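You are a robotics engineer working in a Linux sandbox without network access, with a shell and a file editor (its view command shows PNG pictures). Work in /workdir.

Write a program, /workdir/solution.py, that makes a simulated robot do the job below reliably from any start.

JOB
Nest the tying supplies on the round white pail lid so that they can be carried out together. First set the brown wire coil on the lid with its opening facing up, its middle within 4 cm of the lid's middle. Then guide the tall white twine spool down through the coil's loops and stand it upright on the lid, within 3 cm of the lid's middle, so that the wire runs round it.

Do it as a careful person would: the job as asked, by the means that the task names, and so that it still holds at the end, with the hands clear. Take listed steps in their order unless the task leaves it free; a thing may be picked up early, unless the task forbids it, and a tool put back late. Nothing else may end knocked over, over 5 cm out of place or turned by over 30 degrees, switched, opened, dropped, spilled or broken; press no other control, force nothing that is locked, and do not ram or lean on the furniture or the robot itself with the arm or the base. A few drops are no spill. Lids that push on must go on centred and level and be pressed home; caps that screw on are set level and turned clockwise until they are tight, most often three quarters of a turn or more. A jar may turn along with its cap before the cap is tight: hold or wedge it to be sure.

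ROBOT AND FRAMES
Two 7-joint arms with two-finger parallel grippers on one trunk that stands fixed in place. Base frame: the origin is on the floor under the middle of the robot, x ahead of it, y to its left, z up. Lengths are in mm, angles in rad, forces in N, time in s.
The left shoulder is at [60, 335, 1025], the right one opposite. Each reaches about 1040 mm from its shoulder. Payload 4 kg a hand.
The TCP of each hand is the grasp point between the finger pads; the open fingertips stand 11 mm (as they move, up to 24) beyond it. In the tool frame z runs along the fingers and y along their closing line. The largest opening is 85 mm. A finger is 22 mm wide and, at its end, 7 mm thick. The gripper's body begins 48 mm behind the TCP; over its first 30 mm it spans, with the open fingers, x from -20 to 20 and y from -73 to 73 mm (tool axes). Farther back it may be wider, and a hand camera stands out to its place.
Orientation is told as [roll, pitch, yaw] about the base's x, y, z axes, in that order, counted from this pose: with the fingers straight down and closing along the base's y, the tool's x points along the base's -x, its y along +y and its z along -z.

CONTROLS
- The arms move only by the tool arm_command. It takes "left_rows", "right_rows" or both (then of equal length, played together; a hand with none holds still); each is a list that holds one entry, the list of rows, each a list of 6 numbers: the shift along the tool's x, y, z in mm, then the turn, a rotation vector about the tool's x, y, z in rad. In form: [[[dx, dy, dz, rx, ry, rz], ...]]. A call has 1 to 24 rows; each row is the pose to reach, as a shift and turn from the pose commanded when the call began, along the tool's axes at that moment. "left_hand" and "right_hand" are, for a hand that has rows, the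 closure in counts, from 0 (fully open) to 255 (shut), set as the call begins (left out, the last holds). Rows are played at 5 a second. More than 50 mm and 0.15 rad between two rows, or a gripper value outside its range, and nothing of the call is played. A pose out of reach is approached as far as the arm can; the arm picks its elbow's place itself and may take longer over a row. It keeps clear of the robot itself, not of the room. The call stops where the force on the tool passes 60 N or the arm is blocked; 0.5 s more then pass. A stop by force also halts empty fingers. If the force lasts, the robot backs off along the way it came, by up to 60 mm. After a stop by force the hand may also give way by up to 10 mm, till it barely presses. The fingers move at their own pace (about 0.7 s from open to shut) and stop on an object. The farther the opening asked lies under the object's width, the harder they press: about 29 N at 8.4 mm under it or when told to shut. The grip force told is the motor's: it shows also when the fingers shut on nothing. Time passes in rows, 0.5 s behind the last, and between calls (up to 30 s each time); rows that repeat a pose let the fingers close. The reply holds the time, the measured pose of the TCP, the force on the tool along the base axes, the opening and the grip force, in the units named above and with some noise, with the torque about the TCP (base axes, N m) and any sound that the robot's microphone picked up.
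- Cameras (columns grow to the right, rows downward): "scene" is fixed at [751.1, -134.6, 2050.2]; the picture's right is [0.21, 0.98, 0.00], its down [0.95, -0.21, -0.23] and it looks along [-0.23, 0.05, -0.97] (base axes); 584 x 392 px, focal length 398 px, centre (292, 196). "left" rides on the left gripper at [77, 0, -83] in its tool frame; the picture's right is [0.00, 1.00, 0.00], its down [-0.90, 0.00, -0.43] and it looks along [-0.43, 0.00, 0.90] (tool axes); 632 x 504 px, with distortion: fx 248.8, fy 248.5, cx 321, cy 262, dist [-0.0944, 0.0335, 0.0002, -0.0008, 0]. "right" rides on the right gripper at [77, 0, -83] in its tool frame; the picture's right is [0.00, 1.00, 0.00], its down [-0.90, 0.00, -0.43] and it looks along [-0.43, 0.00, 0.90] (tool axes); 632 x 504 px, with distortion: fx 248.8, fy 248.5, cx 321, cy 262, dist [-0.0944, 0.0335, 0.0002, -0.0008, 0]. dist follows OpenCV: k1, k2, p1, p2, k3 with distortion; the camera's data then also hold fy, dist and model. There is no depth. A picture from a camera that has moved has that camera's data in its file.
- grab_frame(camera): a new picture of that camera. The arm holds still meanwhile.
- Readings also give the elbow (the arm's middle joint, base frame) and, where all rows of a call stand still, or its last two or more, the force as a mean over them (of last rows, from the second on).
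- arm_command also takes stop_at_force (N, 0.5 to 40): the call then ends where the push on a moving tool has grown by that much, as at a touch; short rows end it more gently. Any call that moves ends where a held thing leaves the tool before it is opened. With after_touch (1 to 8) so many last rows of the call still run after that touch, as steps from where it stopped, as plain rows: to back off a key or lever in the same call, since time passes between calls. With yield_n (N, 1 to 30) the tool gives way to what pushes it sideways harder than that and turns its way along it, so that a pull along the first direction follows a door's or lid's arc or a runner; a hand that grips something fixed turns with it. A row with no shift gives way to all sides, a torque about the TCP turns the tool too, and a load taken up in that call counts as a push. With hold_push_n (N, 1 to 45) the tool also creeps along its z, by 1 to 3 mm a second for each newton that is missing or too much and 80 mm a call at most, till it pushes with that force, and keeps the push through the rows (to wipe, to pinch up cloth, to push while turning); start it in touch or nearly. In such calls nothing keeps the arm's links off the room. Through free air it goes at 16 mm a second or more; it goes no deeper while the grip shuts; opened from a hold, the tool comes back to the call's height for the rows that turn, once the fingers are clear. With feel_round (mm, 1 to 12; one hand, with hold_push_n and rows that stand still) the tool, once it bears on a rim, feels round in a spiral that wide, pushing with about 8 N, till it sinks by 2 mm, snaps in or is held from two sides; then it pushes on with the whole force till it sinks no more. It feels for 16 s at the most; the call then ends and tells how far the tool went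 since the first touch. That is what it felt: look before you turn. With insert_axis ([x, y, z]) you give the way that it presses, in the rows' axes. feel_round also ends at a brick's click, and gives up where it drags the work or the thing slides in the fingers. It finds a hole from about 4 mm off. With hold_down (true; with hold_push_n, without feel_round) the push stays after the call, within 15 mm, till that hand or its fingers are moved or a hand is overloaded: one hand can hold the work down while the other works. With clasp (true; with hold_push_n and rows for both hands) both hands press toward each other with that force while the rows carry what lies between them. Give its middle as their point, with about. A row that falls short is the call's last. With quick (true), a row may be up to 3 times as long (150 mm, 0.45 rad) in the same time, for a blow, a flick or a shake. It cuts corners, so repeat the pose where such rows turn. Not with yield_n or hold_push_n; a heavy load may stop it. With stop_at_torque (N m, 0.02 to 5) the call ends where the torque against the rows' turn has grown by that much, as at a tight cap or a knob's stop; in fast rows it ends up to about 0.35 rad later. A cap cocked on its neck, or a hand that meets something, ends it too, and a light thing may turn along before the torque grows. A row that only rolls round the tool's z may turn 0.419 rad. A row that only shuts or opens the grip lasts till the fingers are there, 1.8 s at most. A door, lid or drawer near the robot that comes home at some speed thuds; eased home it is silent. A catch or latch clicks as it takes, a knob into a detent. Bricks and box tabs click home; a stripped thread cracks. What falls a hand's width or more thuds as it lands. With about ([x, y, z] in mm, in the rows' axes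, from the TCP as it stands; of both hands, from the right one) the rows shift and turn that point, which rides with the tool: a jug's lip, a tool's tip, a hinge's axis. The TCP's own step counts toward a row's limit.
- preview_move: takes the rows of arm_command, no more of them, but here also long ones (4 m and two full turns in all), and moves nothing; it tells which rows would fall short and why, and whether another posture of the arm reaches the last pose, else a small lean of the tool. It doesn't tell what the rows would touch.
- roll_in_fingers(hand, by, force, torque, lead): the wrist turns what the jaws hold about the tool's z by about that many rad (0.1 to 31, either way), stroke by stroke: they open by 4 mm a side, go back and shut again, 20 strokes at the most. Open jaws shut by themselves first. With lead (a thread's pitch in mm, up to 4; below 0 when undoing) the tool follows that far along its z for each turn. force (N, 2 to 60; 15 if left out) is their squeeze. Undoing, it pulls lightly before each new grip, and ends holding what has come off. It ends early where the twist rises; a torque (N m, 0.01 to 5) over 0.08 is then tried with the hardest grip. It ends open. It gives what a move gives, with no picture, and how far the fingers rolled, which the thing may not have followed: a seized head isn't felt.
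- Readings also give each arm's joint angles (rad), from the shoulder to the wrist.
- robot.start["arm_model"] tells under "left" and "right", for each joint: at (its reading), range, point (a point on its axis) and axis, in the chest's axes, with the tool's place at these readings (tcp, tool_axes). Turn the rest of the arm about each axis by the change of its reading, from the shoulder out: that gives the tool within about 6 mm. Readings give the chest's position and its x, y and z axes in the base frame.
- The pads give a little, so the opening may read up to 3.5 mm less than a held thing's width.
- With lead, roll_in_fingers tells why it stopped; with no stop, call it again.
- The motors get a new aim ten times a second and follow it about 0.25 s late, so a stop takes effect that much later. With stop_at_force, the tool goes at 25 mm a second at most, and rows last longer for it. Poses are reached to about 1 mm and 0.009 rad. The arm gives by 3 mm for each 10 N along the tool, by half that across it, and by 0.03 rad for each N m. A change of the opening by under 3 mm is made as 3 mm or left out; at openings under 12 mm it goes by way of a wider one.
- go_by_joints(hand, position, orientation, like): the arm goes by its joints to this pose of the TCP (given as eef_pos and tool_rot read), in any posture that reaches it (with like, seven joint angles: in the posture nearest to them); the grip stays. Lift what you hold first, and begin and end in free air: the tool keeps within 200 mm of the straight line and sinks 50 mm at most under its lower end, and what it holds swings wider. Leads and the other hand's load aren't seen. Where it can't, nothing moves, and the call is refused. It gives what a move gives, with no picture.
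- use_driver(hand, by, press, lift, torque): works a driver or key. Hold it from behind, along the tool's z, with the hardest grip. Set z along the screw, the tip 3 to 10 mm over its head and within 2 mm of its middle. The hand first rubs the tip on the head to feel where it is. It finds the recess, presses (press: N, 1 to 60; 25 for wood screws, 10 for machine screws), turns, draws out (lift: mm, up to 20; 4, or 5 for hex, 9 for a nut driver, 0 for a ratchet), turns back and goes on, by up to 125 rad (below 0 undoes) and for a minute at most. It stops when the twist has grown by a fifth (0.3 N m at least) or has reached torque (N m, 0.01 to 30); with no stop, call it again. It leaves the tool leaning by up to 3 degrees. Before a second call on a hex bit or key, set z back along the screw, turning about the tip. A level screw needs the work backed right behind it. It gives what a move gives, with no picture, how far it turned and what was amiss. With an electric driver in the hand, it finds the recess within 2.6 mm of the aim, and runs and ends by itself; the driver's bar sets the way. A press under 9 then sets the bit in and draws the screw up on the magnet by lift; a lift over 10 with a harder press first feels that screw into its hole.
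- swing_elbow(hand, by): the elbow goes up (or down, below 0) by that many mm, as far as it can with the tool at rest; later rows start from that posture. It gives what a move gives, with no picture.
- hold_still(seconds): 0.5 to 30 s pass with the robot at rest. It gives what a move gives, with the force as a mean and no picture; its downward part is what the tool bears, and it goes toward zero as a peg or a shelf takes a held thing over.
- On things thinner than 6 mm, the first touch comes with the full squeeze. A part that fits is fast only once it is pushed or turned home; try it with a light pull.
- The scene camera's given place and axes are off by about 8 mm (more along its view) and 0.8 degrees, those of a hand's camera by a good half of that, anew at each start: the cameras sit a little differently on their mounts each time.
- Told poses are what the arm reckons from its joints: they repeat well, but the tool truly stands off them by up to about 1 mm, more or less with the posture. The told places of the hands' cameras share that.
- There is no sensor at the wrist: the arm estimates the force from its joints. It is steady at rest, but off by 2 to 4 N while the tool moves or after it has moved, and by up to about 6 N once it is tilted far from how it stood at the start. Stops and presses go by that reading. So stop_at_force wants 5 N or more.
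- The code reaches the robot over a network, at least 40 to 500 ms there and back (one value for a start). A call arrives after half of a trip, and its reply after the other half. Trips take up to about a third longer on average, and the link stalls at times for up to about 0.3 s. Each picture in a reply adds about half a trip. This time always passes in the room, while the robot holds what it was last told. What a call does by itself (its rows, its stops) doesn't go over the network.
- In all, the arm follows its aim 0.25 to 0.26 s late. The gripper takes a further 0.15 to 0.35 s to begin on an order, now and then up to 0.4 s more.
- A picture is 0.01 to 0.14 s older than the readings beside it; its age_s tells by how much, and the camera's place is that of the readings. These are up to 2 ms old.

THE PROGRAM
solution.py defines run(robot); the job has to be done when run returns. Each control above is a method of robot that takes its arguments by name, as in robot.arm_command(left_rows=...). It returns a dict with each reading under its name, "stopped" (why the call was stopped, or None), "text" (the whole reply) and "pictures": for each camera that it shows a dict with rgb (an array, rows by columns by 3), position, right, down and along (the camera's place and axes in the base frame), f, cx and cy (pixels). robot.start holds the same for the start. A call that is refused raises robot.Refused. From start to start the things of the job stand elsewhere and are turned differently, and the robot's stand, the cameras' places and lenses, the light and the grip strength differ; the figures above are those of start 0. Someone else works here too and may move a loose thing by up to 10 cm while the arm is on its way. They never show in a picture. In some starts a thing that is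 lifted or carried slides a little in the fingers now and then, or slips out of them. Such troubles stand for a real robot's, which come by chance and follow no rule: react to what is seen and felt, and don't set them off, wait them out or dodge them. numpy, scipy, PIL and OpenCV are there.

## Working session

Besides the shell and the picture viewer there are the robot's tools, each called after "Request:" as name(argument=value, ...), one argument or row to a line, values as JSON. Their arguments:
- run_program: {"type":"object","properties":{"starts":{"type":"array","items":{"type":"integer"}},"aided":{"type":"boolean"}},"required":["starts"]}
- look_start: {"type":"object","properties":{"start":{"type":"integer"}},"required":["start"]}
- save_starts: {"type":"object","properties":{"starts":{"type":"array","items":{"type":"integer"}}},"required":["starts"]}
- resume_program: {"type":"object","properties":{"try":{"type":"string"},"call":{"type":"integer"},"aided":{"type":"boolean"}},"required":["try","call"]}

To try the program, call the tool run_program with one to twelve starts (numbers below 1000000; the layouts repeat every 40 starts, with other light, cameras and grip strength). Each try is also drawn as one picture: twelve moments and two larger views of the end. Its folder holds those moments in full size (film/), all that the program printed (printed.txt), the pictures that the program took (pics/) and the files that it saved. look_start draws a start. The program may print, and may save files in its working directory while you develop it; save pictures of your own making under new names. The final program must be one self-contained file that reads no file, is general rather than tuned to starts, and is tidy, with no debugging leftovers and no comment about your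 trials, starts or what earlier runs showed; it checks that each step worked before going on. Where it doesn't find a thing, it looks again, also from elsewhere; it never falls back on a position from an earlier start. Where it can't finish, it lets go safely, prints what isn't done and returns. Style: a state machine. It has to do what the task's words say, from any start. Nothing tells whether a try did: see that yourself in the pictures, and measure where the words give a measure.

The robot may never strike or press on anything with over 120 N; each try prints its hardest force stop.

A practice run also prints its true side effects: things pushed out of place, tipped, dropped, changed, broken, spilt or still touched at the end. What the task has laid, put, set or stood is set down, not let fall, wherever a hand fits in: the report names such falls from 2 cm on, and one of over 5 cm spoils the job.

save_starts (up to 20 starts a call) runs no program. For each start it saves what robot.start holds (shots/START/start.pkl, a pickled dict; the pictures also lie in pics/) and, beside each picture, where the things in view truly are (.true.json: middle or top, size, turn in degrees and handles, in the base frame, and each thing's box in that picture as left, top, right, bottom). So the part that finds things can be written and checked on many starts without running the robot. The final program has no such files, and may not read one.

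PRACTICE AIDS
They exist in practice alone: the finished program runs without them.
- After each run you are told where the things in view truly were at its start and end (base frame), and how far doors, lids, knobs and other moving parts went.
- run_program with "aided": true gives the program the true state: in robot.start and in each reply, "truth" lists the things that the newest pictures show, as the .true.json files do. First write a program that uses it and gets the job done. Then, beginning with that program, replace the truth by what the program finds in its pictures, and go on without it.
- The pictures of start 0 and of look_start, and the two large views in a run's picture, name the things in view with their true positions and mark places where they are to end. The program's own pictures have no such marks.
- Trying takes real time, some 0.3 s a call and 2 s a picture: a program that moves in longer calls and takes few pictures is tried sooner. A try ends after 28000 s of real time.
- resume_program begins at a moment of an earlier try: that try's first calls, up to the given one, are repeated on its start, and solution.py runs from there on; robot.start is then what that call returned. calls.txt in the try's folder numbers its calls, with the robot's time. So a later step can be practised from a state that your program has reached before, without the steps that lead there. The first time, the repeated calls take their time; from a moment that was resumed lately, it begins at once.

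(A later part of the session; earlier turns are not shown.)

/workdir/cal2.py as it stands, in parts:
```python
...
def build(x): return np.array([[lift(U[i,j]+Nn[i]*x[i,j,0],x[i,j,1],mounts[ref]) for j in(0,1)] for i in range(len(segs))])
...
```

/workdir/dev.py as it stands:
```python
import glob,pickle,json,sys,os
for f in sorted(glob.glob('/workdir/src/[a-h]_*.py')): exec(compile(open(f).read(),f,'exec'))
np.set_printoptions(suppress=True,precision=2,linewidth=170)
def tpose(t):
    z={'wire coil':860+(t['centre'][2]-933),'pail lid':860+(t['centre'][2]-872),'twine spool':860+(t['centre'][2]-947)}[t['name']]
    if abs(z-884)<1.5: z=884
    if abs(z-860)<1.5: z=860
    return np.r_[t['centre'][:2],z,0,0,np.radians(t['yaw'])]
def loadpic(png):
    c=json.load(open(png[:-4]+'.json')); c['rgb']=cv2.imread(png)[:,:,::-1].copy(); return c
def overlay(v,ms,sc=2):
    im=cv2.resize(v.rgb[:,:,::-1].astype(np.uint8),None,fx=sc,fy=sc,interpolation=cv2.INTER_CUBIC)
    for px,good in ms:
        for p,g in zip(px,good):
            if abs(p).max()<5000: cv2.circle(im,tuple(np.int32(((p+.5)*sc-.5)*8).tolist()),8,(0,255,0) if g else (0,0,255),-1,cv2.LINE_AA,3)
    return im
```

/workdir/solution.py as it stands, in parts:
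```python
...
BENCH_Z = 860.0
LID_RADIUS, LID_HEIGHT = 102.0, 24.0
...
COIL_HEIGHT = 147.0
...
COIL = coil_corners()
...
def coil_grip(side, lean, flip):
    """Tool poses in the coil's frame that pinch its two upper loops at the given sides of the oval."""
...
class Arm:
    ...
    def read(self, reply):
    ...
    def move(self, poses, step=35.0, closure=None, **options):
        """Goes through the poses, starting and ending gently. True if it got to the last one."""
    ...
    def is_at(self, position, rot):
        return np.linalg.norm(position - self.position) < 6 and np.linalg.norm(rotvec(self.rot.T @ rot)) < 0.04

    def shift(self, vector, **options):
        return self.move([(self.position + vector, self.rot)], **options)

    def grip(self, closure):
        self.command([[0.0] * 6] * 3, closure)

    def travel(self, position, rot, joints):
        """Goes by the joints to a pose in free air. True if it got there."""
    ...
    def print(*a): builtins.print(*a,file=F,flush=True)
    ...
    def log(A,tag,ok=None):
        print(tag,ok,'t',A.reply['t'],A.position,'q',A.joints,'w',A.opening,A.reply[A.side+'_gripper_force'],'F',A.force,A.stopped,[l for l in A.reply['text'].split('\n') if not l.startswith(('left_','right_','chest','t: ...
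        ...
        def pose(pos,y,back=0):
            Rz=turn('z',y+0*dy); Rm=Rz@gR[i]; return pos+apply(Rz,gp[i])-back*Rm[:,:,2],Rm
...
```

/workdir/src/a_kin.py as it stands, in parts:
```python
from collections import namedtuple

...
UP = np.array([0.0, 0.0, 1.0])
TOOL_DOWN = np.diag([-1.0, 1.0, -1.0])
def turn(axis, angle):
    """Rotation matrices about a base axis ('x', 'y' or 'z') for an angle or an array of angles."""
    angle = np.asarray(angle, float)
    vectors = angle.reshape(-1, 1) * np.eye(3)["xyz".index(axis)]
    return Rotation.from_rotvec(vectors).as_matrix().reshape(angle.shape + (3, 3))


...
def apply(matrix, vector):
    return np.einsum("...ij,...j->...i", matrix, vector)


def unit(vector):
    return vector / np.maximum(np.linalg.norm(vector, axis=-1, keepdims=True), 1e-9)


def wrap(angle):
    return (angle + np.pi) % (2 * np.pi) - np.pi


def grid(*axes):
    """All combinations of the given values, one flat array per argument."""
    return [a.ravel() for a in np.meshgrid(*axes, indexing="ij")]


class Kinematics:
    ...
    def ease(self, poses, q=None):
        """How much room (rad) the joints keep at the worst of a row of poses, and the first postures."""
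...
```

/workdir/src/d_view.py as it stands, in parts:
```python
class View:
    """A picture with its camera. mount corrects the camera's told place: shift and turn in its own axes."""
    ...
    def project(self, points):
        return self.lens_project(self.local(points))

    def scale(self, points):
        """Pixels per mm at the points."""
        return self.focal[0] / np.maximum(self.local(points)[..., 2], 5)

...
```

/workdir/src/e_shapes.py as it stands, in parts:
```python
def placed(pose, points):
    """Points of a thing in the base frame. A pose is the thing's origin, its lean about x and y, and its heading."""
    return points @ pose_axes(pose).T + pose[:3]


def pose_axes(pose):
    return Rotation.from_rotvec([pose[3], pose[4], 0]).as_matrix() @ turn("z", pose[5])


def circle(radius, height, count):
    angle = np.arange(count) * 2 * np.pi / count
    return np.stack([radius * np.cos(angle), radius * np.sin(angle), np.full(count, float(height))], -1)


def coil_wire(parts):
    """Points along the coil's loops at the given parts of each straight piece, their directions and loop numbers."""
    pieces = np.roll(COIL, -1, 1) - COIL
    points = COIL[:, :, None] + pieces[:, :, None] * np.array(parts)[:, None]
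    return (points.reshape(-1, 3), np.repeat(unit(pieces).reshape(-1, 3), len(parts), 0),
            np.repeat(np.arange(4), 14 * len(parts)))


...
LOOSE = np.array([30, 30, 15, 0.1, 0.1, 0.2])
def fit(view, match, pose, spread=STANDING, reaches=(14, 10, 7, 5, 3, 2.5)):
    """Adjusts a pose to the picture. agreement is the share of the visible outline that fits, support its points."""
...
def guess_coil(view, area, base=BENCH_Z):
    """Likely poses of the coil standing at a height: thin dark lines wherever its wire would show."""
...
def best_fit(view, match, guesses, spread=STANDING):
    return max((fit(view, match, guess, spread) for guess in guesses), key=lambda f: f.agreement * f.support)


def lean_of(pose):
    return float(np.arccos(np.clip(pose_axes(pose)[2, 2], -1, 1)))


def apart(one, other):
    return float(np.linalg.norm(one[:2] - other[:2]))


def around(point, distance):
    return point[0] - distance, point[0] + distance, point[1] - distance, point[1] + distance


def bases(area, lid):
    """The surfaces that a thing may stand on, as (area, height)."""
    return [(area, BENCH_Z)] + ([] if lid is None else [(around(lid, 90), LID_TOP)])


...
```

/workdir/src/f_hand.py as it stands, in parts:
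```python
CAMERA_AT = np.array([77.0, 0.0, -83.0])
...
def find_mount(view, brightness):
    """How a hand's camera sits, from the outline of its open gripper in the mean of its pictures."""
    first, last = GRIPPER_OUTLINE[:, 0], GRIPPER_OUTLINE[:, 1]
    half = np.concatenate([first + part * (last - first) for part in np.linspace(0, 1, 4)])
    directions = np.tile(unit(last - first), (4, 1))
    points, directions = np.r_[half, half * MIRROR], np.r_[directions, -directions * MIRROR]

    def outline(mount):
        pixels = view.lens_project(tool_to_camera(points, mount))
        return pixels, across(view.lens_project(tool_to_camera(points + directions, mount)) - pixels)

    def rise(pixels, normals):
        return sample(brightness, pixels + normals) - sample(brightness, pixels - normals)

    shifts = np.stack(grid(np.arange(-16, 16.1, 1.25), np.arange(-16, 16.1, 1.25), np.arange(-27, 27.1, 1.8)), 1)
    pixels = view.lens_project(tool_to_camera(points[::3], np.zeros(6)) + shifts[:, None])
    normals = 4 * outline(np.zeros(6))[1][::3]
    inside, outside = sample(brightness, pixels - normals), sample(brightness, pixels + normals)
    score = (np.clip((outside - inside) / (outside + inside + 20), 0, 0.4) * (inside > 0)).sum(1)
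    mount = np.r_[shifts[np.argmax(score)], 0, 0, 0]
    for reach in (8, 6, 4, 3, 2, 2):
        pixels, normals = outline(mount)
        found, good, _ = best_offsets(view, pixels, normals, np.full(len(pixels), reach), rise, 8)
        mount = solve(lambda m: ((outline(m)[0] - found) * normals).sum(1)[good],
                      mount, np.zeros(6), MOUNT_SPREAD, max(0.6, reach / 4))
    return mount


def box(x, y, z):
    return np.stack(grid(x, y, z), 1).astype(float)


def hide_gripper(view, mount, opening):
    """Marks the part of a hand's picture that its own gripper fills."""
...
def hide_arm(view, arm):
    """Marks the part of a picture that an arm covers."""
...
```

```bash
cd /workdir && python3 - <<'E'
import re
s=open('src/e_shapes.py').read()
i=s.index('def bases(area, lid):')
s=s[:i].rstrip()+'\n'
open('src/e_shapes.py','w').write(s)
E
cat >> src/f_hand.py <<'E'


class Hand(Arm):
    """An arm with its camera."""

    def __init__(self, robot, side):
        super().__init__(robot, side)
        self.outward = 1 if side == "left" else -1
        self.mount, self.open_pictures = np.zeros(6), []
        self.view_of(robot.start["pictures"][side])

    def view_of(self, picture):
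        if self.opening > 84 and len(self.open_pictures) < 8:
            view = View(picture)
            self.open_pictures.append(view.rgb[..., :2].mean(2))
            self.mount = find_mount(view, np.mean(self.open_pictures, 0))
        view = View(picture, self.mount)
        hide_gripper(view, self.mount, self.opening)
        return view

    def look(self):
        self.read(self.robot.grab_frame(camera=self.side))
        return self.view_of(self.reply["pictures"][self.side])
E
cat > src/g_plan.py <<'E'


TRAVEL_Z = 1150.0
STANDOFF = 105.0
# Boxes round the gripper's knuckles, its body and its camera: middle and half size in tool axes.
HAND_BOXES = np.array([[[0, 0, -57], [20, 73, 21]], [[0, 0, -170], [45, 60, 92]], [[75, 0, -98], [30, 30, 36]]], float)

Grip = namedtuple("Grip", "offset axes")
Plan = namedtuple("Plan", "grip swing joints")


def leaning(azimuth, tilt):
    """Tool axes with the fingers tilted from straight down towards an azimuth, and the camera on top."""
    return turn("z", azimuth) @ turn("y", -np.asarray(tilt)) @ turn("z", np.pi) @ TOOL_DOWN


def holding(grip, place, axes):
    """The tool pose for a grip on a thing with that place and those axes."""
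    return place + apply(axes, grip.offset), axes @ grip.axes


def grip_on(pose, position, rot):
    """The grip that a tool pose has on a thing."""
    return Grip(pose_axes(pose).T @ (position - pose[:3]), pose_axes(pose).T @ rot)


def held_pose(grip, position, rot):
    """The pose of the thing that a tool holds with a grip."""
    axes = rot @ grip.axes.T
    lean = unit(np.cross(UP, axes[:, 2])) * np.arccos(np.clip(axes[2, 2], -1, 1))
    level = Rotation.from_rotvec(-lean).as_matrix() @ axes
    return np.r_[position - axes @ grip.offset, lean[:2], np.arctan2(level[1, 0], level[0, 0])]


def backed(position, rot, distance=STANDOFF):
    return position - distance * rot[..., 2], rot


def raised(arm, position, rot):
    """The pose brought up to travelling height, and a little towards the shoulder."""
    rise = np.maximum(TRAVEL_Z - position[..., 2:], 0)
    return position + rise * (UP + 0.5 * unit((arm.kin.shoulder - position) * [1, 1, 0])), rot


def hand_clearance(position, rot, points):
    """For each tool pose, the least distance between the points and the hand behind its fingers."""
    local = (points - position[:, None]) @ rot
    return np.min([np.linalg.norm(np.maximum(np.abs(local - middle) - half, 0), axis=2).min(1)
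                   for middle, half in HAND_BOXES], 0)


def lookouts(arm, target, azimuth, tilt, distance):
    """The best few poses, with their joints, from which the hand's camera looks at a target about that way."""
    aside, steeper, farther = grid(np.radians(np.arange(-60, 61, 15)), np.radians(np.arange(-20, 11, 5)),
                                   np.arange(0, 121, 30))
    rot = leaning(azimuth + aside, tilt + steeper)
    position = target - apply(rot, np.array([55, 0, CAMERA_AT[2]]) + (distance + farther)[:, None] * UP)
    room, joints = arm.kin.ease([(position, rot)])
    merit = np.minimum(room, 0.3) - 0.2 * np.abs(aside) - 0.5 * np.abs(steeper) - farther / 1500
    usable = np.flatnonzero((room > 0) & (position[:, 2] > TRAVEL_Z - 30))
    return [(position[i], rot[i], joints[i]) for i in usable[np.argsort(-merit[usable])][:40:8]]


def route(pose, goal, height, swing):
    """Places and axes of a thing that is carried at a height from its pose to over a goal, turning by swing."""
    return [(np.r_[pose[:2] + part * (goal[:2] - pose[:2]), height], turn("z", pose[5] + part * swing))
            for part in np.linspace(0, 1, 7)]


def make_plan(arm, load, goal, obstacles, grip=None):
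    """Chooses how to grip a load (unless the grip is given) and how far to turn it on its way to the goal."""
    grips, merits = load.grips() if grip is None else (Grip(grip.offset[None], grip.axes[None]), np.zeros(1))
    index, swing = grid(np.arange(len(merits)), load.swings)
    grips = Grip(grips.offset[index], grips.axes[index])
    way = route(load.pose, goal, load.carry_z, swing)
    taken = holding(grips, load.pose[:3], pose_axes(load.pose))
    set_down = holding(grips, goal, way[-1][1])
    path = [taken, *(holding(grips, *stage) for stage in way), set_down, backed(*set_down)]
    if grip is None:
        path = [raised(arm, *backed(*taken)), backed(*taken)] + path
    room, joints = arm.kin.ease(path, None if grip is None else arm.joints)
    clearance = np.min([hand_clearance(*pose, obstacles) for pose in path], 0)
    merit = (np.minimum(room, 0.35) + np.minimum(clearance - 50, 0) / 100 + merits[index]
             - 0.03 * np.abs(swing) - load.risk(way, obstacles))
    feasible = (room > 0) & (clearance > 5)
    best = np.argmax(merit + 10 * feasible)
    return Plan(Grip(grips.offset[best], grips.axes[best]), swing[best], joints[best]) if feasible[best] else None
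E
cat > src/h_things.py <<'E'


class Thing:
    """A thing of the job. Its pose is the latest that was seen."""
    least_agreement, least_support = 0.55, 40

    def __init__(self):
        self.pose = None

    def trusts(self, found):
        return found.agreement > self.least_agreement and found.support >= self.least_support

    def glimpse(self, view, area):
        """Takes the likeliest place in a distant picture as the place to look at first."""
        self.pose = best_fit(view, self.match, self.guess(view, area)).pose

    def see(self, view, area, lid):
        """Searches an area of the bench, and the lid if it lies there. True if the thing was found."""
        guesses = self.guess(view, area)
        if lid is not None and lid is not self and inside(lid.pose, area):
            guesses += self.guess(view, around(lid.pose, 90), LID_TOP)
        return self.accept(self.settle(view, guesses))

    def see_again(self, view, lid):
        """Looks where the thing was, then round that place. True if it was found."""
        found = self.settle(view, [self.pose])
        if found.agreement > 0.7 and apart(found.pose, self.pose) < 10 and self.accept(found):
            return True
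        return self.see(view, around(self.pose, 140), lid) or self.accept(found)

    def settle(self, view, guesses):
        return best_fit(view, self.match, guesses)

    def accept(self, found):
        if self.trusts(found):
            self.pose = found.pose
        return self.trusts(found)


class Lid(Thing):
    name = "lid"
    match, guess = staticmethod(match_lid), staticmethod(guess_lid)
    least_agreement, least_support = 0.5, 30

    @property
    def middle(self):
        return np.r_[self.pose[:2], LID_TOP]


class Coil(Thing):
    name = "coil"
    match, guess = staticmethod(match_coil), staticmethod(guess_coil)
    skin = coil_wire([0.0, 0.5])[0]
    least_agreement = 0.6
    closure, widths, last_look = 100, (3.0, 9.0), 50.0
    carry_z, hover_z = LID_TOP + 30, LID_TOP + 30
    swings = np.radians(np.arange(-180, 181, 15))
    tolerance = 25.0

    def glimpse(self, view, area):
        self.pose = self.guess(view, area)[0]

    def settle(self, view, guesses):
        """The best fit: level on the bench or the lid, or else leaning on the lid's edge."""
        found = best_fit(view, match_coil, guesses, LOOSE)
        found = best_fit(view, match_coil, [found.pose, found.pose + [0, 0, 0, 0, 0, np.pi]], LOOSE)
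        for base in (BENCH_Z, LID_TOP):
            if lean_of(found.pose) < 0.06 and abs(found.pose[2] - base) < 10:
                return fit(view, match_coil, np.r_[found.pose[:2], base, 0, 0, found.pose[5]])
        return found

    def see_held(self, view):
        """Measures the pose in the fingers, starting from the expected one."""
        found = fit(view, match_coil, self.pose, LOOSE)
        if found.agreement < 0.75:
            found = best_fit(view, match_coil, [found.pose, *guess_coil(view, around(self.pose, 110), self.pose[2])],
                             LOOSE)
        return self.accept(found)

    def grips(self):
        """Pinches of the two upper loops on the low side that keep the hand off the wire, and their merits."""
        side, lean, flip = grid(np.arange(8, 13), np.radians(np.arange(-45, 46, 15)), [1, -1])
        offset, axes = coil_grip(side, lean, flip)
        free = hand_clearance(offset, axes, self.skin) > 8
        return Grip(offset[free], axes[free]), (-0.1 * np.abs(side - 10) - 0.1 * np.abs(lean))[free]

    def risk(self, way, obstacles):
        """Grows as the coil swings out towards the back of the bench or comes near an obstacle."""
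        outlines = [place + COIL[0] @ axes.transpose(0, 2, 1) for place, axes in way]
        depths = np.array([outline[..., 0].max(1) - place[0] for outline, (place, _) in zip(outlines, way)])
        swung_out = (depths - np.linspace(depths[0], LID_RADIUS, len(way))).max(0)
        low = obstacles[obstacles[:, 2] < self.carry_z + COIL_HEIGHT, :2]
        gap = np.min([np.linalg.norm(outline[:, :, None, :2] - low, axis=3).min((1, 2), initial=100)
                      for outline in outlines[1:]], 0)
        return (swung_out + np.maximum(depths[-1] - LID_RADIUS, 0)) / 400 + np.maximum(40 - gap, 0) / 50


class Spool(Thing):
    name = "spool"
    match, guess = staticmethod(match_spool), staticmethod(guess_spool)
    skin = np.concatenate([circle(SPOOL_RADIUS, height, 10) for height in (100, 135, 170)])
    closure, widths, last_look = 0, (75.0, 83.5), 60.0
    carry_z = hover_z = LID_TOP + COIL_HEIGHT + 25
    swings = np.radians(np.arange(-120, 121, 15))
    tolerance = 22.0

    def see_held(self, view):
        """The fingers centre the spool, and it hangs straight below them."""
        return True

    def grips(self):
        """Slanted grips on the spool's shoulder from all sides, and their merits."""
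        azimuth, tilt = grid(np.radians(np.arange(-135, 136, 15)), np.radians([30, 40, 50]))
        return Grip(np.tile(137 * UP, (len(tilt), 1)), leaning(azimuth - self.pose[5], tilt)), -0.2 * np.abs(tilt - 0.7)

    def risk(self, way, obstacles):
        return 0
E
cat >> src/e_shapes.py <<'E'


def inside(point, area):
    return area[0] < point[0] < area[1] and area[2] < point[1] < area[3]
E
cat > src/i_job.py <<'E'


BENCH = (250, 900, -750, 750)
MOST_ATTEMPTS = 6


class Job:
    """The state machine. Each state does one step, checks it and returns the next state."""

    def __init__(self, robot):
        self.robot = robot
        self.left, self.right = Hand(robot, "left"), Hand(robot, "right")
        self.lid, self.coil, self.spool = Lid(), Coil(), Spool()
        self.load, self.worker, self.plan, self.grip = self.coil, self.right, None, None
        self.attempts = Counter()
        self.trouble = ""

    def run(self):
        state = self.survey
        while state is not None:
            self.attempts[state.__name__, self.load.name] += 1
            if self.attempts[state.__name__, self.load.name] > MOST_ATTEMPTS:
                state = self.failing(f"step '{state.__name__}' failed too often for the {self.load.name}")
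            try:
                state = state()
            except self.robot.Refused as refusal:
                state = None if state == self.give_up else self.failing(f"the robot refused a move ({refusal})")

    def failing(self, trouble):
        self.trouble = trouble
        return self.give_up

    # Looking

    def other(self, hand):
        return self.right if hand is self.left else self.left

    @property
    def watcher(self):
        return self.other(self.worker)

    def look(self, hand):
        view = hand.look()
        hide_arm(view, self.other(hand))
        return view

    def go_look(self, hand, target, azimuth, tilt, distance):
        """Brings a hand to where its camera sees the target. True if it got there."""
        self.rise(hand)
        return any(hand.is_at(position, rot) or hand.travel(position, rot, joints)
                   for position, rot, joints in lookouts(hand, target, azimuth, tilt, distance))

    def take_post(self, hand):
        """Brings a hand to its own side of the lid, where it watches the lid and is out of the other's way."""
        return self.go_look(hand, self.lid.middle + 60 * UP, -1.2 * hand.outward, 0.87, 430)

    def seek(self, thing, lid):
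        """Looks for a thing at its last place, from two sides, then all over the bench. True if it was found."""
        last = thing.pose[:2]
        sweep = sorted(zip(*grid([470, 700], np.arange(-600, 601, 240))), key=lambda p: np.linalg.norm(p - last))
        for place, aside in [(last, 0.0), (last, 0.7), *((place, 0.0) for place in sweep)]:
            target = np.r_[place, BENCH_Z + 60]
            hand = self.left if target[1] > (0 if lid is None else lid.pose[1]) else self.right
            bearing = target - hand.kin.shoulder
            if self.go_look(hand, target, np.arctan2(bearing[1], bearing[0]) - aside * hand.outward, 0.6, 350):
                if thing.see(self.look(hand), around(target, 180), lid):
                    return True
        return False

    # Moving

    def rise(self, hand):
        if hand.position[2] < TRAVEL_Z - 35:
            hand.move([raised(hand, hand.position, hand.rot)])

    def obstacles(self):
        """Points that the working hand must keep clear of: the thing it isn't moving, and the other hand."""
        thing = self.spool if self.load is self.coil else self.coil
        other_hand = self.watcher.position + box([-25, 25], [-70, 70], [25, -80]) @ self.watcher.rot.T
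        return np.r_[placed(thing.pose, thing.skin), other_hand]

    def holds_load(self):
        return self.load.widths[0] < self.worker.opening < self.load.widths[1]

    def track_load(self):
        self.load.pose = held_pose(self.grip, self.worker.position, self.worker.rot)

    def lower(self, depth):
        """Lowers the load until it touches something, by depth at most. True if it touched."""
        hand, end = self.worker, self.worker.position[2] - depth
        for bottom, step in ((end + 35, 10), (end, 4)):
            while hand.position[2] > bottom + 3:
                before = hand.position[2]
                if hand.shift((bottom - before) * UP, step=step, stop_at_force=6):
                    break
                if "force" not in (hand.stopped or ""):
                    return False
                if hand.position[2] < end + 14 or before - hand.position[2] < 3:
                    return True
        return False

    def let_go(self):
        """Opens the fingers and draws them back and up."""
        hand = self.worker
        self.grip = None
        hand.grip(self.load.closure)
        hand.move([backed(hand.position, hand.rot)], step=15)
        hand.grip(0)
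        self.rise(hand)

    def put_down(self):
        """Stands whatever the fingers still hold on what is beneath it, and lets go."""
        if self.grip is not None:
            self.track_load()
            if self.worker.opening > 2:
                self.lower(self.load.pose[2] - BENCH_Z + 8)
            self.load.pose = np.r_[self.load.pose[:2], BENCH_Z, 0, 0, self.load.pose[5]]
            self.let_go()

    # States

    def survey(self):
        view = View(self.robot.start["pictures"]["scene"])
        for hand in (self.left, self.right):
            hide_arm(view, hand)
        for thing in (self.lid, self.coil, self.spool):
            thing.glimpse(view, BENCH)
        return self.find_lid

    def find_lid(self):
        hand = self.right if self.coil.pose[1] > self.lid.pose[1] else self.left
        seen = self.take_post(hand) and self.lid.see_again(self.look(hand), None)
        if not seen and not self.seek(self.lid, None):
            return self.failing("the lid was not found")
        return self.find_load

    def find_load(self):
        if not self.seek(self.load, self.lid):
            return self.failing(f"the {self.load.name} was not found standing on the bench")
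        return self.choose_grip

    def choose_grip(self):
        nearer = self.left if self.load.pose[1] > self.lid.pose[1] else self.right
        for self.worker in (nearer, self.other(nearer)):
            self.take_post(self.watcher)
            self.plan = make_plan(self.worker, self.load, self.lid.middle, self.obstacles())
            if self.plan is not None:
                return self.approach
        return self.failing(f"neither hand can bring the {self.load.name} to the lid")

    def approach(self):
        """Brings the open fingers round the load, looking again on the way in."""
        hand, load = self.worker, self.load
        planned = load.pose

        def grasp_pose():
            return holding(self.plan.grip, load.pose[:3], pose_axes(load.pose))

        self.rise(hand)
        if not hand.travel(*raised(hand, *backed(*grasp_pose())), self.plan.joints):
            return self.find_load
        for distance in (STANDOFF, load.last_look):
            if not hand.move([backed(*grasp_pose(), distance)], step=25):
                return self.back_off
            if not load.see_again(self.look(hand), self.lid):
                return self.back_off
            if apart(load.pose, planned) > 20 or abs(wrap(load.pose[5] - planned[5])) > 0.2:
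                return self.back_off
        hand.move([backed(*grasp_pose(), load.last_look)], closure=load.closure)
        if not hand.move([grasp_pose()], step=8, stop_at_force=8):
            return self.back_off
        return self.pick_up

    def back_off(self):
        self.let_go()
        return self.find_load

    def pick_up(self):
        hand, load = self.worker, self.load
        self.look(hand)
        hand.grip(255)
        if not self.holds_load():
            return self.back_off
        self.grip = self.plan.grip
        self.track_load()
        lifted = holding(self.grip, np.r_[load.pose[:2], load.carry_z], turn("z", load.pose[5]))
        if not hand.move([lifted], step=18) or not self.holds_load():
            return self.recover
        return self.carry

    def carry(self):
        hand, load = self.worker, self.load
        self.track_load()
        self.lid.see_again(self.look(self.watcher), None)
        plan = make_plan(hand, load, self.lid.middle, self.obstacles(), self.grip) or self.plan
        way = route(load.pose, self.lid.middle, load.carry_z, plan.swing)
        if not hand.move([holding(self.grip, *stage) for stage in way], step=25) or not self.holds_load():
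            return self.recover
        return self.align

    def align(self):
        """Centres and levels the load over the lid, as the other hand's camera sees both."""
        hand, load = self.worker, self.load
        for _ in range(4):
            self.track_load()
            view = self.look(self.watcher)
            if not self.lid.see_again(view, None) and not (self.take_post(self.watcher)
                                                           and self.lid.see_again(self.look(self.watcher), None)):
                return self.recover
            if load.see_held(view):
                self.grip = grip_on(load.pose, hand.position, hand.rot)
            if apart(load.pose, self.lid.pose) < 3 and lean_of(load.pose) < 0.03:
                break
            centred = holding(self.grip, np.r_[self.lid.pose[:2], load.hover_z], turn("z", load.pose[5]))
            if not hand.move([centred], step=15) or not self.holds_load():
                return self.recover
        return self.set_down

    def set_down(self):
        self.track_load()
        touched = self.lower(self.load.pose[2] - LID_TOP + 8)
        self.track_load()
        if not self.holds_load():
            return self.recover
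        if touched and self.load.pose[2] > LID_TOP + 30:
            self.worker.shift((self.load.hover_z - self.load.pose[2]) * UP, step=15)
            return self.align
        self.load.pose = np.r_[self.load.pose[:2], LID_TOP, 0, 0, self.load.pose[5]]
        self.let_go()
        return self.check

    def recover(self):
        self.put_down()
        return self.find_load

    def check(self):
        """Looks at the lid with both hands clear of it, and goes on only if what was set there stands well."""
        self.take_post(self.worker)
        loads = [self.coil] if self.load is self.coil else [self.coil, self.spool]
        for load in loads:
            if not any(self.stands_on_lid(load, hand) for hand in (self.watcher, self.worker)):
                self.load = load
                return self.find_load
        if self.load is self.coil:
            self.load = self.spool
            return self.find_load
        print("Done: the coil lies on the lid and the spool stands inside it.")
        return None

    def stands_on_lid(self, load, hand):
        view = self.look(hand)
        if not self.lid.see_again(view, None):
            return False
        if load is self.spool:
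            hide_nest(view, self.lid.pose, self.coil.pose)
        return (load.see_again(view, self.lid) and apart(load.pose, self.lid.pose) < load.tolerance
                and lean_of(load.pose) < 0.05 and abs(load.pose[2] - LID_TOP) < 8)

    def give_up(self):
        undone = "the coil is not on the lid, and " if self.load is self.coil else ""
        print(f"Not done: {undone}the spool does not stand inside the coil; {self.trouble}.")
        self.put_down()
        return None


def run(robot):
    Job(robot).run()
E
python3 - <<'E'
s=open('/workdir/src/a_kin.py').read()
s=s.replace('from collections import namedtuple','from collections import Counter, namedtuple')
open('/workdir/src/a_kin.py','w').write(s)
s=open('/workdir/src/f_hand.py').read()
s=s.replace('''

class Hand(Arm):''','''

def hide_nest(view, lid, coil):
    """Marks the lid and the coil's wire, against which the white spool's outline doesn't show."""
    cv2.fillConvexPoly(view.usable, view.project(placed(lid, circle(LID_RADIUS, LID_HEIGHT, 30))).astype(np.int32), 0)
    width = int(WIRE * view.scale(coil[:3]) + 3)
    cv2.polylines(view.usable, list(view.project(placed(coil, COIL)).astype(np.int32)), True, 0, width)


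class Hand(Arm):''')
open('/workdir/src/f_hand.py','w').write(s)
s=open('/workdir/dev.py').read()
s=s.replace('[a-h]_*','[a-z]_*')
open('/workdir/dev.py','w').write(s)
E
cat > devlog.py <<'E'


# ---- development logging (not part of the final program)
np.set_printoptions(suppress=True, precision=1, linewidth=200)
_LOG = {}


def _log(*a):
    print(*a, file=_LOG["f"], flush=True)


def _ps(p):
    return "None" if p is None else f"({p[0]:.0f},{p[1]:.0f},{p[2]:.0f} l{np.degrees(lean_of(p)):.0f} h{np.degrees(wrap(p[5])):.0f})"


class _Proxy:
    def __init__(self, robot):
        self._r, self.start, self.Refused, self.n = robot, robot.start, robot.Refused, 0

    def __getattr__(self, name):
        def call(**kw):
            self.n += 1
            try:
                r = getattr(self._r, name)(**kw)
            except self.Refused as e:
                _log(f"    #{self.n} {name} REFUSED", str(e)[:200])
                raise
            side = kw.get("hand") or kw.get("camera") or ("left" if "left_rows" in kw else "right")
            if name == "grab_frame":
                _LOG["truth"] = {t["name"].split()[-1]: t for t in r.get("truth") or [] if t["name"] in ("wire coil", "pail lid", "twine spool")}
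                _log(f"    #{self.n} look {side}", *[f"{k}:{np.array(t['centre'])} y{t['yaw']:.0f} t{t['tilt']}" for k, t in _LOG["truth"].items()])
            else:
                extra = [l[:110] for l in r["text"].split("\n") if not l.startswith(("left_", "right_", "chest", "t:", "stopped")) and "joints allow" not in l]
                _log(f"    #{self.n} {name[:5]} {side} t{r['t']:.0f}", np.array(r[side + "_eef_pos"]), "w", r[side + "_gripper_width"], "F", np.array(r[side + "_ft_force"]),
                     (r["stopped"] or "")[:75], extra or "")
            return r
        return call


def _patch():
    import pickle
    shots = []
    for n in [n for n in vars(Job) if n in _STATES]:
        def w(f):
            def g(self):
                _log(f.__name__.upper(), self.load.name, self.worker.side)
                return f(self)
            g.__name__ = f.__name__
            return g
        setattr(Job, n, w(getattr(Job, n)))
    acc = Thing.accept

    def accept(self, found):
        ok = acc(self, found)
        _log(f"      see {self.name} {_ps(found.pose)} a{found.agreement:.2f} s{found.support}", "" if ok else "NO")
        return ok
    Thing.accept = accept
    lk = Job.look

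    def look(self, hand):
        v = lk(self, hand)
        o = self.other(hand)
        shots.append(dict(n=self.robot.n, cam=hand.side, pic=hand.reply["pictures"][hand.side], mount=hand.mount, truth=_LOG["truth"], opening=hand.opening,
                          usable=v.usable > .5, tool=(hand.position, hand.rot), other=(o.position, o.rot, o.opening), poses={t.name: t.pose for t in (self.lid, self.coil, self.spool)}))
        pickle.dump(shots, open("tr.pkl", "wb"))
        return v
    Job.look = look
    mp = make_plan

    def plan(arm, load, *a):
        p = mp(arm, load, *a)
        _log("      plan", None if p is None else (p.grip.offset, p.grip.axes[:, 2], round(np.degrees(p.swing)), p.joints))
        return p
    globals()["make_plan"] = plan


_STATES = "survey find_lid find_load choose_grip approach back_off pick_up carry align set_down recover check give_up".split()


def run(robot):
    _LOG["f"] = open("log.txt", "w")
    if not _LOG.get("patched"):
        _patch()
        _LOG["patched"] = True
    Job(_Proxy(robot)).run()
E
cat > build.sh <<'E'
#!/bin/bash
cd /workdir
cat src/[a-z]_*.py > solution.py
[ "$1" = dev ] && cat devlog.py >> solution.py
python3 -c "import ast;ast.parse(open('solution.py').read())" && wc solution.py
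E
chmod +x build.sh; ./build.sh dev
cat > ev3.py <<'E'
exec(open('dev.py').read())
import time
class FR: pass
ims=[]
for s in map(int,sys.argv[1:]):
    st=pickle.load(open(f'shots/{s}/start.pkl','rb')); rb=FR(); rb.start=st
    T={t['name']:t for t in json.load(open(f'shots/{s}/pics/000_scene.true.json'))['things']}
    J=Job(rb); J.lid.pose=tpose(T['pail lid']); J.coil.pose=tpose(T['wire coil']); J.spool.pose=tpose(T['twine spool'])
    t0=time.time(); out=[]
    z0=(round(J.left.position[2]),round(J.right.position[2]))
    for h in (J.left,J.right):
        L=lookouts(h,J.lid.middle+60*UP,-1.2*h.outward,.87,430); h.position,h.rot,h.joints=L[0]
        out.append(f"{apart(h.position,J.lid.pose):.0f}/{h.position[2]:.0f}/{np.degrees(np.arctan2(h.rot[1,2],h.rot[0,2])):.0f}")
    J.worker=J.right; p=make_plan(J.right,J.coil,J.lid.middle,J.obstacles())
    v=View(st['pictures']['scene']); im=v.rgb[:,:,::-1].astype(np.uint8).copy()
    if p is None: print(s,'NO COIL PLAN'); continue
    for pl,ax in route(J.coil.pose,J.lid.middle,J.coil.carry_z,p.swing): cv2.polylines(im,[v.project(pl+COIL[0]@ax.T).astype(np.int32)],True,(255,0,0),1)
    ims.append(im)
    h=J.coil.pose[5]+p.swing; out.append(f"coil grip {p.grip.offset.round()} z {p.grip.axes[:,2]} swing {np.degrees(p.swing):.0f} end {np.degrees(wrap(h)):.0f}")
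    J.coil.pose=np.r_[J.lid.middle,0,0,h]; J.load=J.spool; J.worker=J.left
    p=make_plan(J.left,J.spool,J.lid.middle,J.obstacles())
    z=(pose_axes(J.spool.pose)@p.grip.axes)[:,2]; out.append(f"spool az {np.degrees(np.arctan2(z[1],z[0])):.0f} tilt {np.degrees(np.arccos(-z[2])):.0f} swing {np.degrees(p.swing):.0f}")
    print(s,z0,*out,round(time.time()-t0,1))
while len(ims)%4: ims.append(ims[0]*0)
cv2.imwrite('a.png',np.vstack([np.hstack([i[100:] for i in ims[k:k+4]]) for k in range(0,len(ims),4)]))
E
python3 ev3.py $(seq 0 29)
```

```text
 1149  6194 52724 solution.py
0 (1117, 1085) 301/1126/-69 301/1126/69 coil grip [-57. -69.  73.] z [ 0.36 -0.25 -0.9 ] swing 0 end 66 spool az -30 tilt 30 swing 0 0.6
1 (1136, 1109) 301/1126/-69 301/1126/69 coil grip [ -1. -78.  71.] z [ 0.26 -0.15 -0.95] swing 105 end 73 spool az -15 tilt 30 swing 0 0.6
2 (1162, 1117) 301/1126/-69 301/1126/69 coil grip [-52. -71.  73.] z [-0.6   0.03 -0.8 ] swing 15 end -99 spool az -30 tilt 40 swing 15 0.6
3 (1120, 1110) 301/1126/-69 301/1126/69 coil grip [ -3. -78.  70.] z [ 0.5  -0.13 -0.86] swing 120 end 65 spool az -30 tilt 30 swing 0 0.6
4 (1146, 1208) 301/1126/-69 301/1126/69 coil grip [  1. -78.  71.] z [-0.26 -0.15 -0.95] swing 30 end -113 spool az -30 tilt 40 swing 15 0.6
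5 (1200, 1164) 301/1126/-69 301/1126/69 coil grip [ -0. -78.  71.] z [-0.   -0.15 -0.99] swing -15 end 110 spool az -75 tilt 30 swing -45 0.6
6 (1177, 1179) 301/1126/-69 301/1126/69 coil grip [  1. -78.  71.] z [-0.26 -0.15 -0.95] swing 30 end -114 spool az -45 tilt 40 swing 0 0.6
7 (1085, 1166) 301/1126/-69 301/1126/69 coil grip [ -0. -78.  71.] z [-0.   -0.15 -0.99] swing 45 end 68 spool az -60 tilt 30 swing 30 0.6
8 (1203, 1162) 301/1126/-69 301/1126/69 coil grip [ -1. -78.  71.] z [ 0.26 -0.15 -0.95] swing 0 end 70 spool az -15 tilt 30 swing 0 0.6
9 (1189, 1085) 301/1126/-69 301/1126/69 coil grip [ -0. -78.  71.] z [-0.   -0.15 -0.99] swing 0 end -80 spool az -15 tilt 40 swing 0 0.6
10 (1116, 1131) 301/1126/-69 301/1126/69 coil grip [ -0. -78.  71.] z [-0.   -0.15 -0.99] swing 0 end 108 spool az -45 tilt 40 swing -75 0.6
11 (1159, 1191) 301/1126/-69 301/1126/69 coil grip [ -1. -78.  71.] z [ 0.26 -0.15 -0.95] swing -30 end -65 spool az 60 tilt 40 swing -30 0.6
12 (1198, 1122) 301/1126/-69 301/1126/69 coil grip [  1. -78.  71.] z [-0.26 -0.15 -0.95] swing 60 end -117 spool az -45 tilt 40 swing 0 0.6
13 (1120, 1085) 301/1126/-69 301/1126/69 coil grip [  1. -78.  71.] z [-0.26 -0.15 -0.95] swing 0 end -86 spool az 75 tilt 40 swing -45 0.6
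14 (1194, 1160) 301/1126/-69 301/1126/69 coil grip [ -0. -78.  71.] z [-0.   -0.15 -0.99] swing -15 end -72 spool az 45 tilt 40 swing -15 0.6
15 (1139, 1191) 301/1126/-69 301/1126/69 coil grip [ -1. -78.  71.] z [ 0.26 -0.15 -0.95] swing 135 end 70 spool az -15 tilt 30 swing 0 0.6
16 (1135, 1086) 301/1126/-69 301/1126/69 coil grip [  1. -78.  71.] z [-0.26 -0.15 -0.95] swing 0 end -109 spool az -45 tilt 30 swing 0 0.6
17 (1156, 1128) 301/1126/-69 301/1126/69 coil grip [ -1. -78.  71.] z [ 0.26 -0.15 -0.95] swing 15 end -65 spool az -30 tilt 40 swing 60 0.6
18 (1117, 1183) 301/1126/-69 301/1126/69 coil grip [ -0. -78.  71.] z [-0.   -0.15 -0.99] swing -15 end -59 spool az -60 tilt 40 swing 90 0.6
19 (1151, 1186) 301/1126/-69 301/1126/69 coil grip [ -0. -78.  71.] z [-0.   -0.15 -0.99] swing -60 end 105 spool az 15 tilt 30 swing 0 0.6
20 (1133, 1109) 301/1126/-69 301/1126/69 coil grip [  1. -78.  71.] z [-0.26 -0.15 -0.95] swing 135 end -105 spool az -15 tilt 40 swing 0 0.6
21 (1130, 1163) 301/1126/-69 301/1126/69 coil grip [ -1. -78.  71.] z [ 0.26 -0.15 -0.95] swing 30 end 69 spool az -15 tilt 30 swing 0 0.6
22 (1194, 1149) 301/1126/-69 301/1126/69 coil grip [  1. -78.  71.] z [-0.26 -0.15 -0.95] swing 15 end -108 spool az -30 tilt 40 swing 0 0.6
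23 (1161, 1133) 301/1126/-69 301/1126/69 coil grip [ -0. -78.  71.] z [-0.   -0.15 -0.99] swing 45 end -107 spool az -30 tilt 40 swing 15 0.6
24 (1156, 1085) 301/1126/-69 301/1126/69 coil grip [ -0. -78.  71.] z [-0.   -0.15 -0.99] swing 0 end -83 spool az -15 tilt 30 swing 0 0.6
25 (1135, 1159) 301/1126/-69 301/1126/69 coil grip [ -0. -78.  71.] z [-0.   -0.15 -0.99] swing -15 end -111 spool az -45 tilt 40 swing 30 0.6
26 (1123, 1192) 301/1126/-69 301/1126/69 coil grip [ -0. -78.  71.] z [-0.   -0.15 -0.99] swing 15 end 78 spool az -15 tilt 30 swing 0 0.6
27 (1132, 1206) 301/1126/-69 301/1126/69 coil grip [ -1. -78.  71.] z [ 0.26 -0.15 -0.95] swing 0 end -69 spool az 45 tilt 30 swing -30 0.6
28 (1085, 1107) 301/1126/-69 301/1126/69 coil grip [ -0. -78.  71.] z [-0.   -0.15 -0.99] swing 0 end 95 spool az -0 tilt 30 swing 0 0.6
29 (1142, 1086) 301/1126/-69 301/1126/69 coil grip [ -0. -78.  71.] z [-0.   -0.15 -0.99] swing 0 end 88 spool az -45 tilt 30 swing 45 0.6
```

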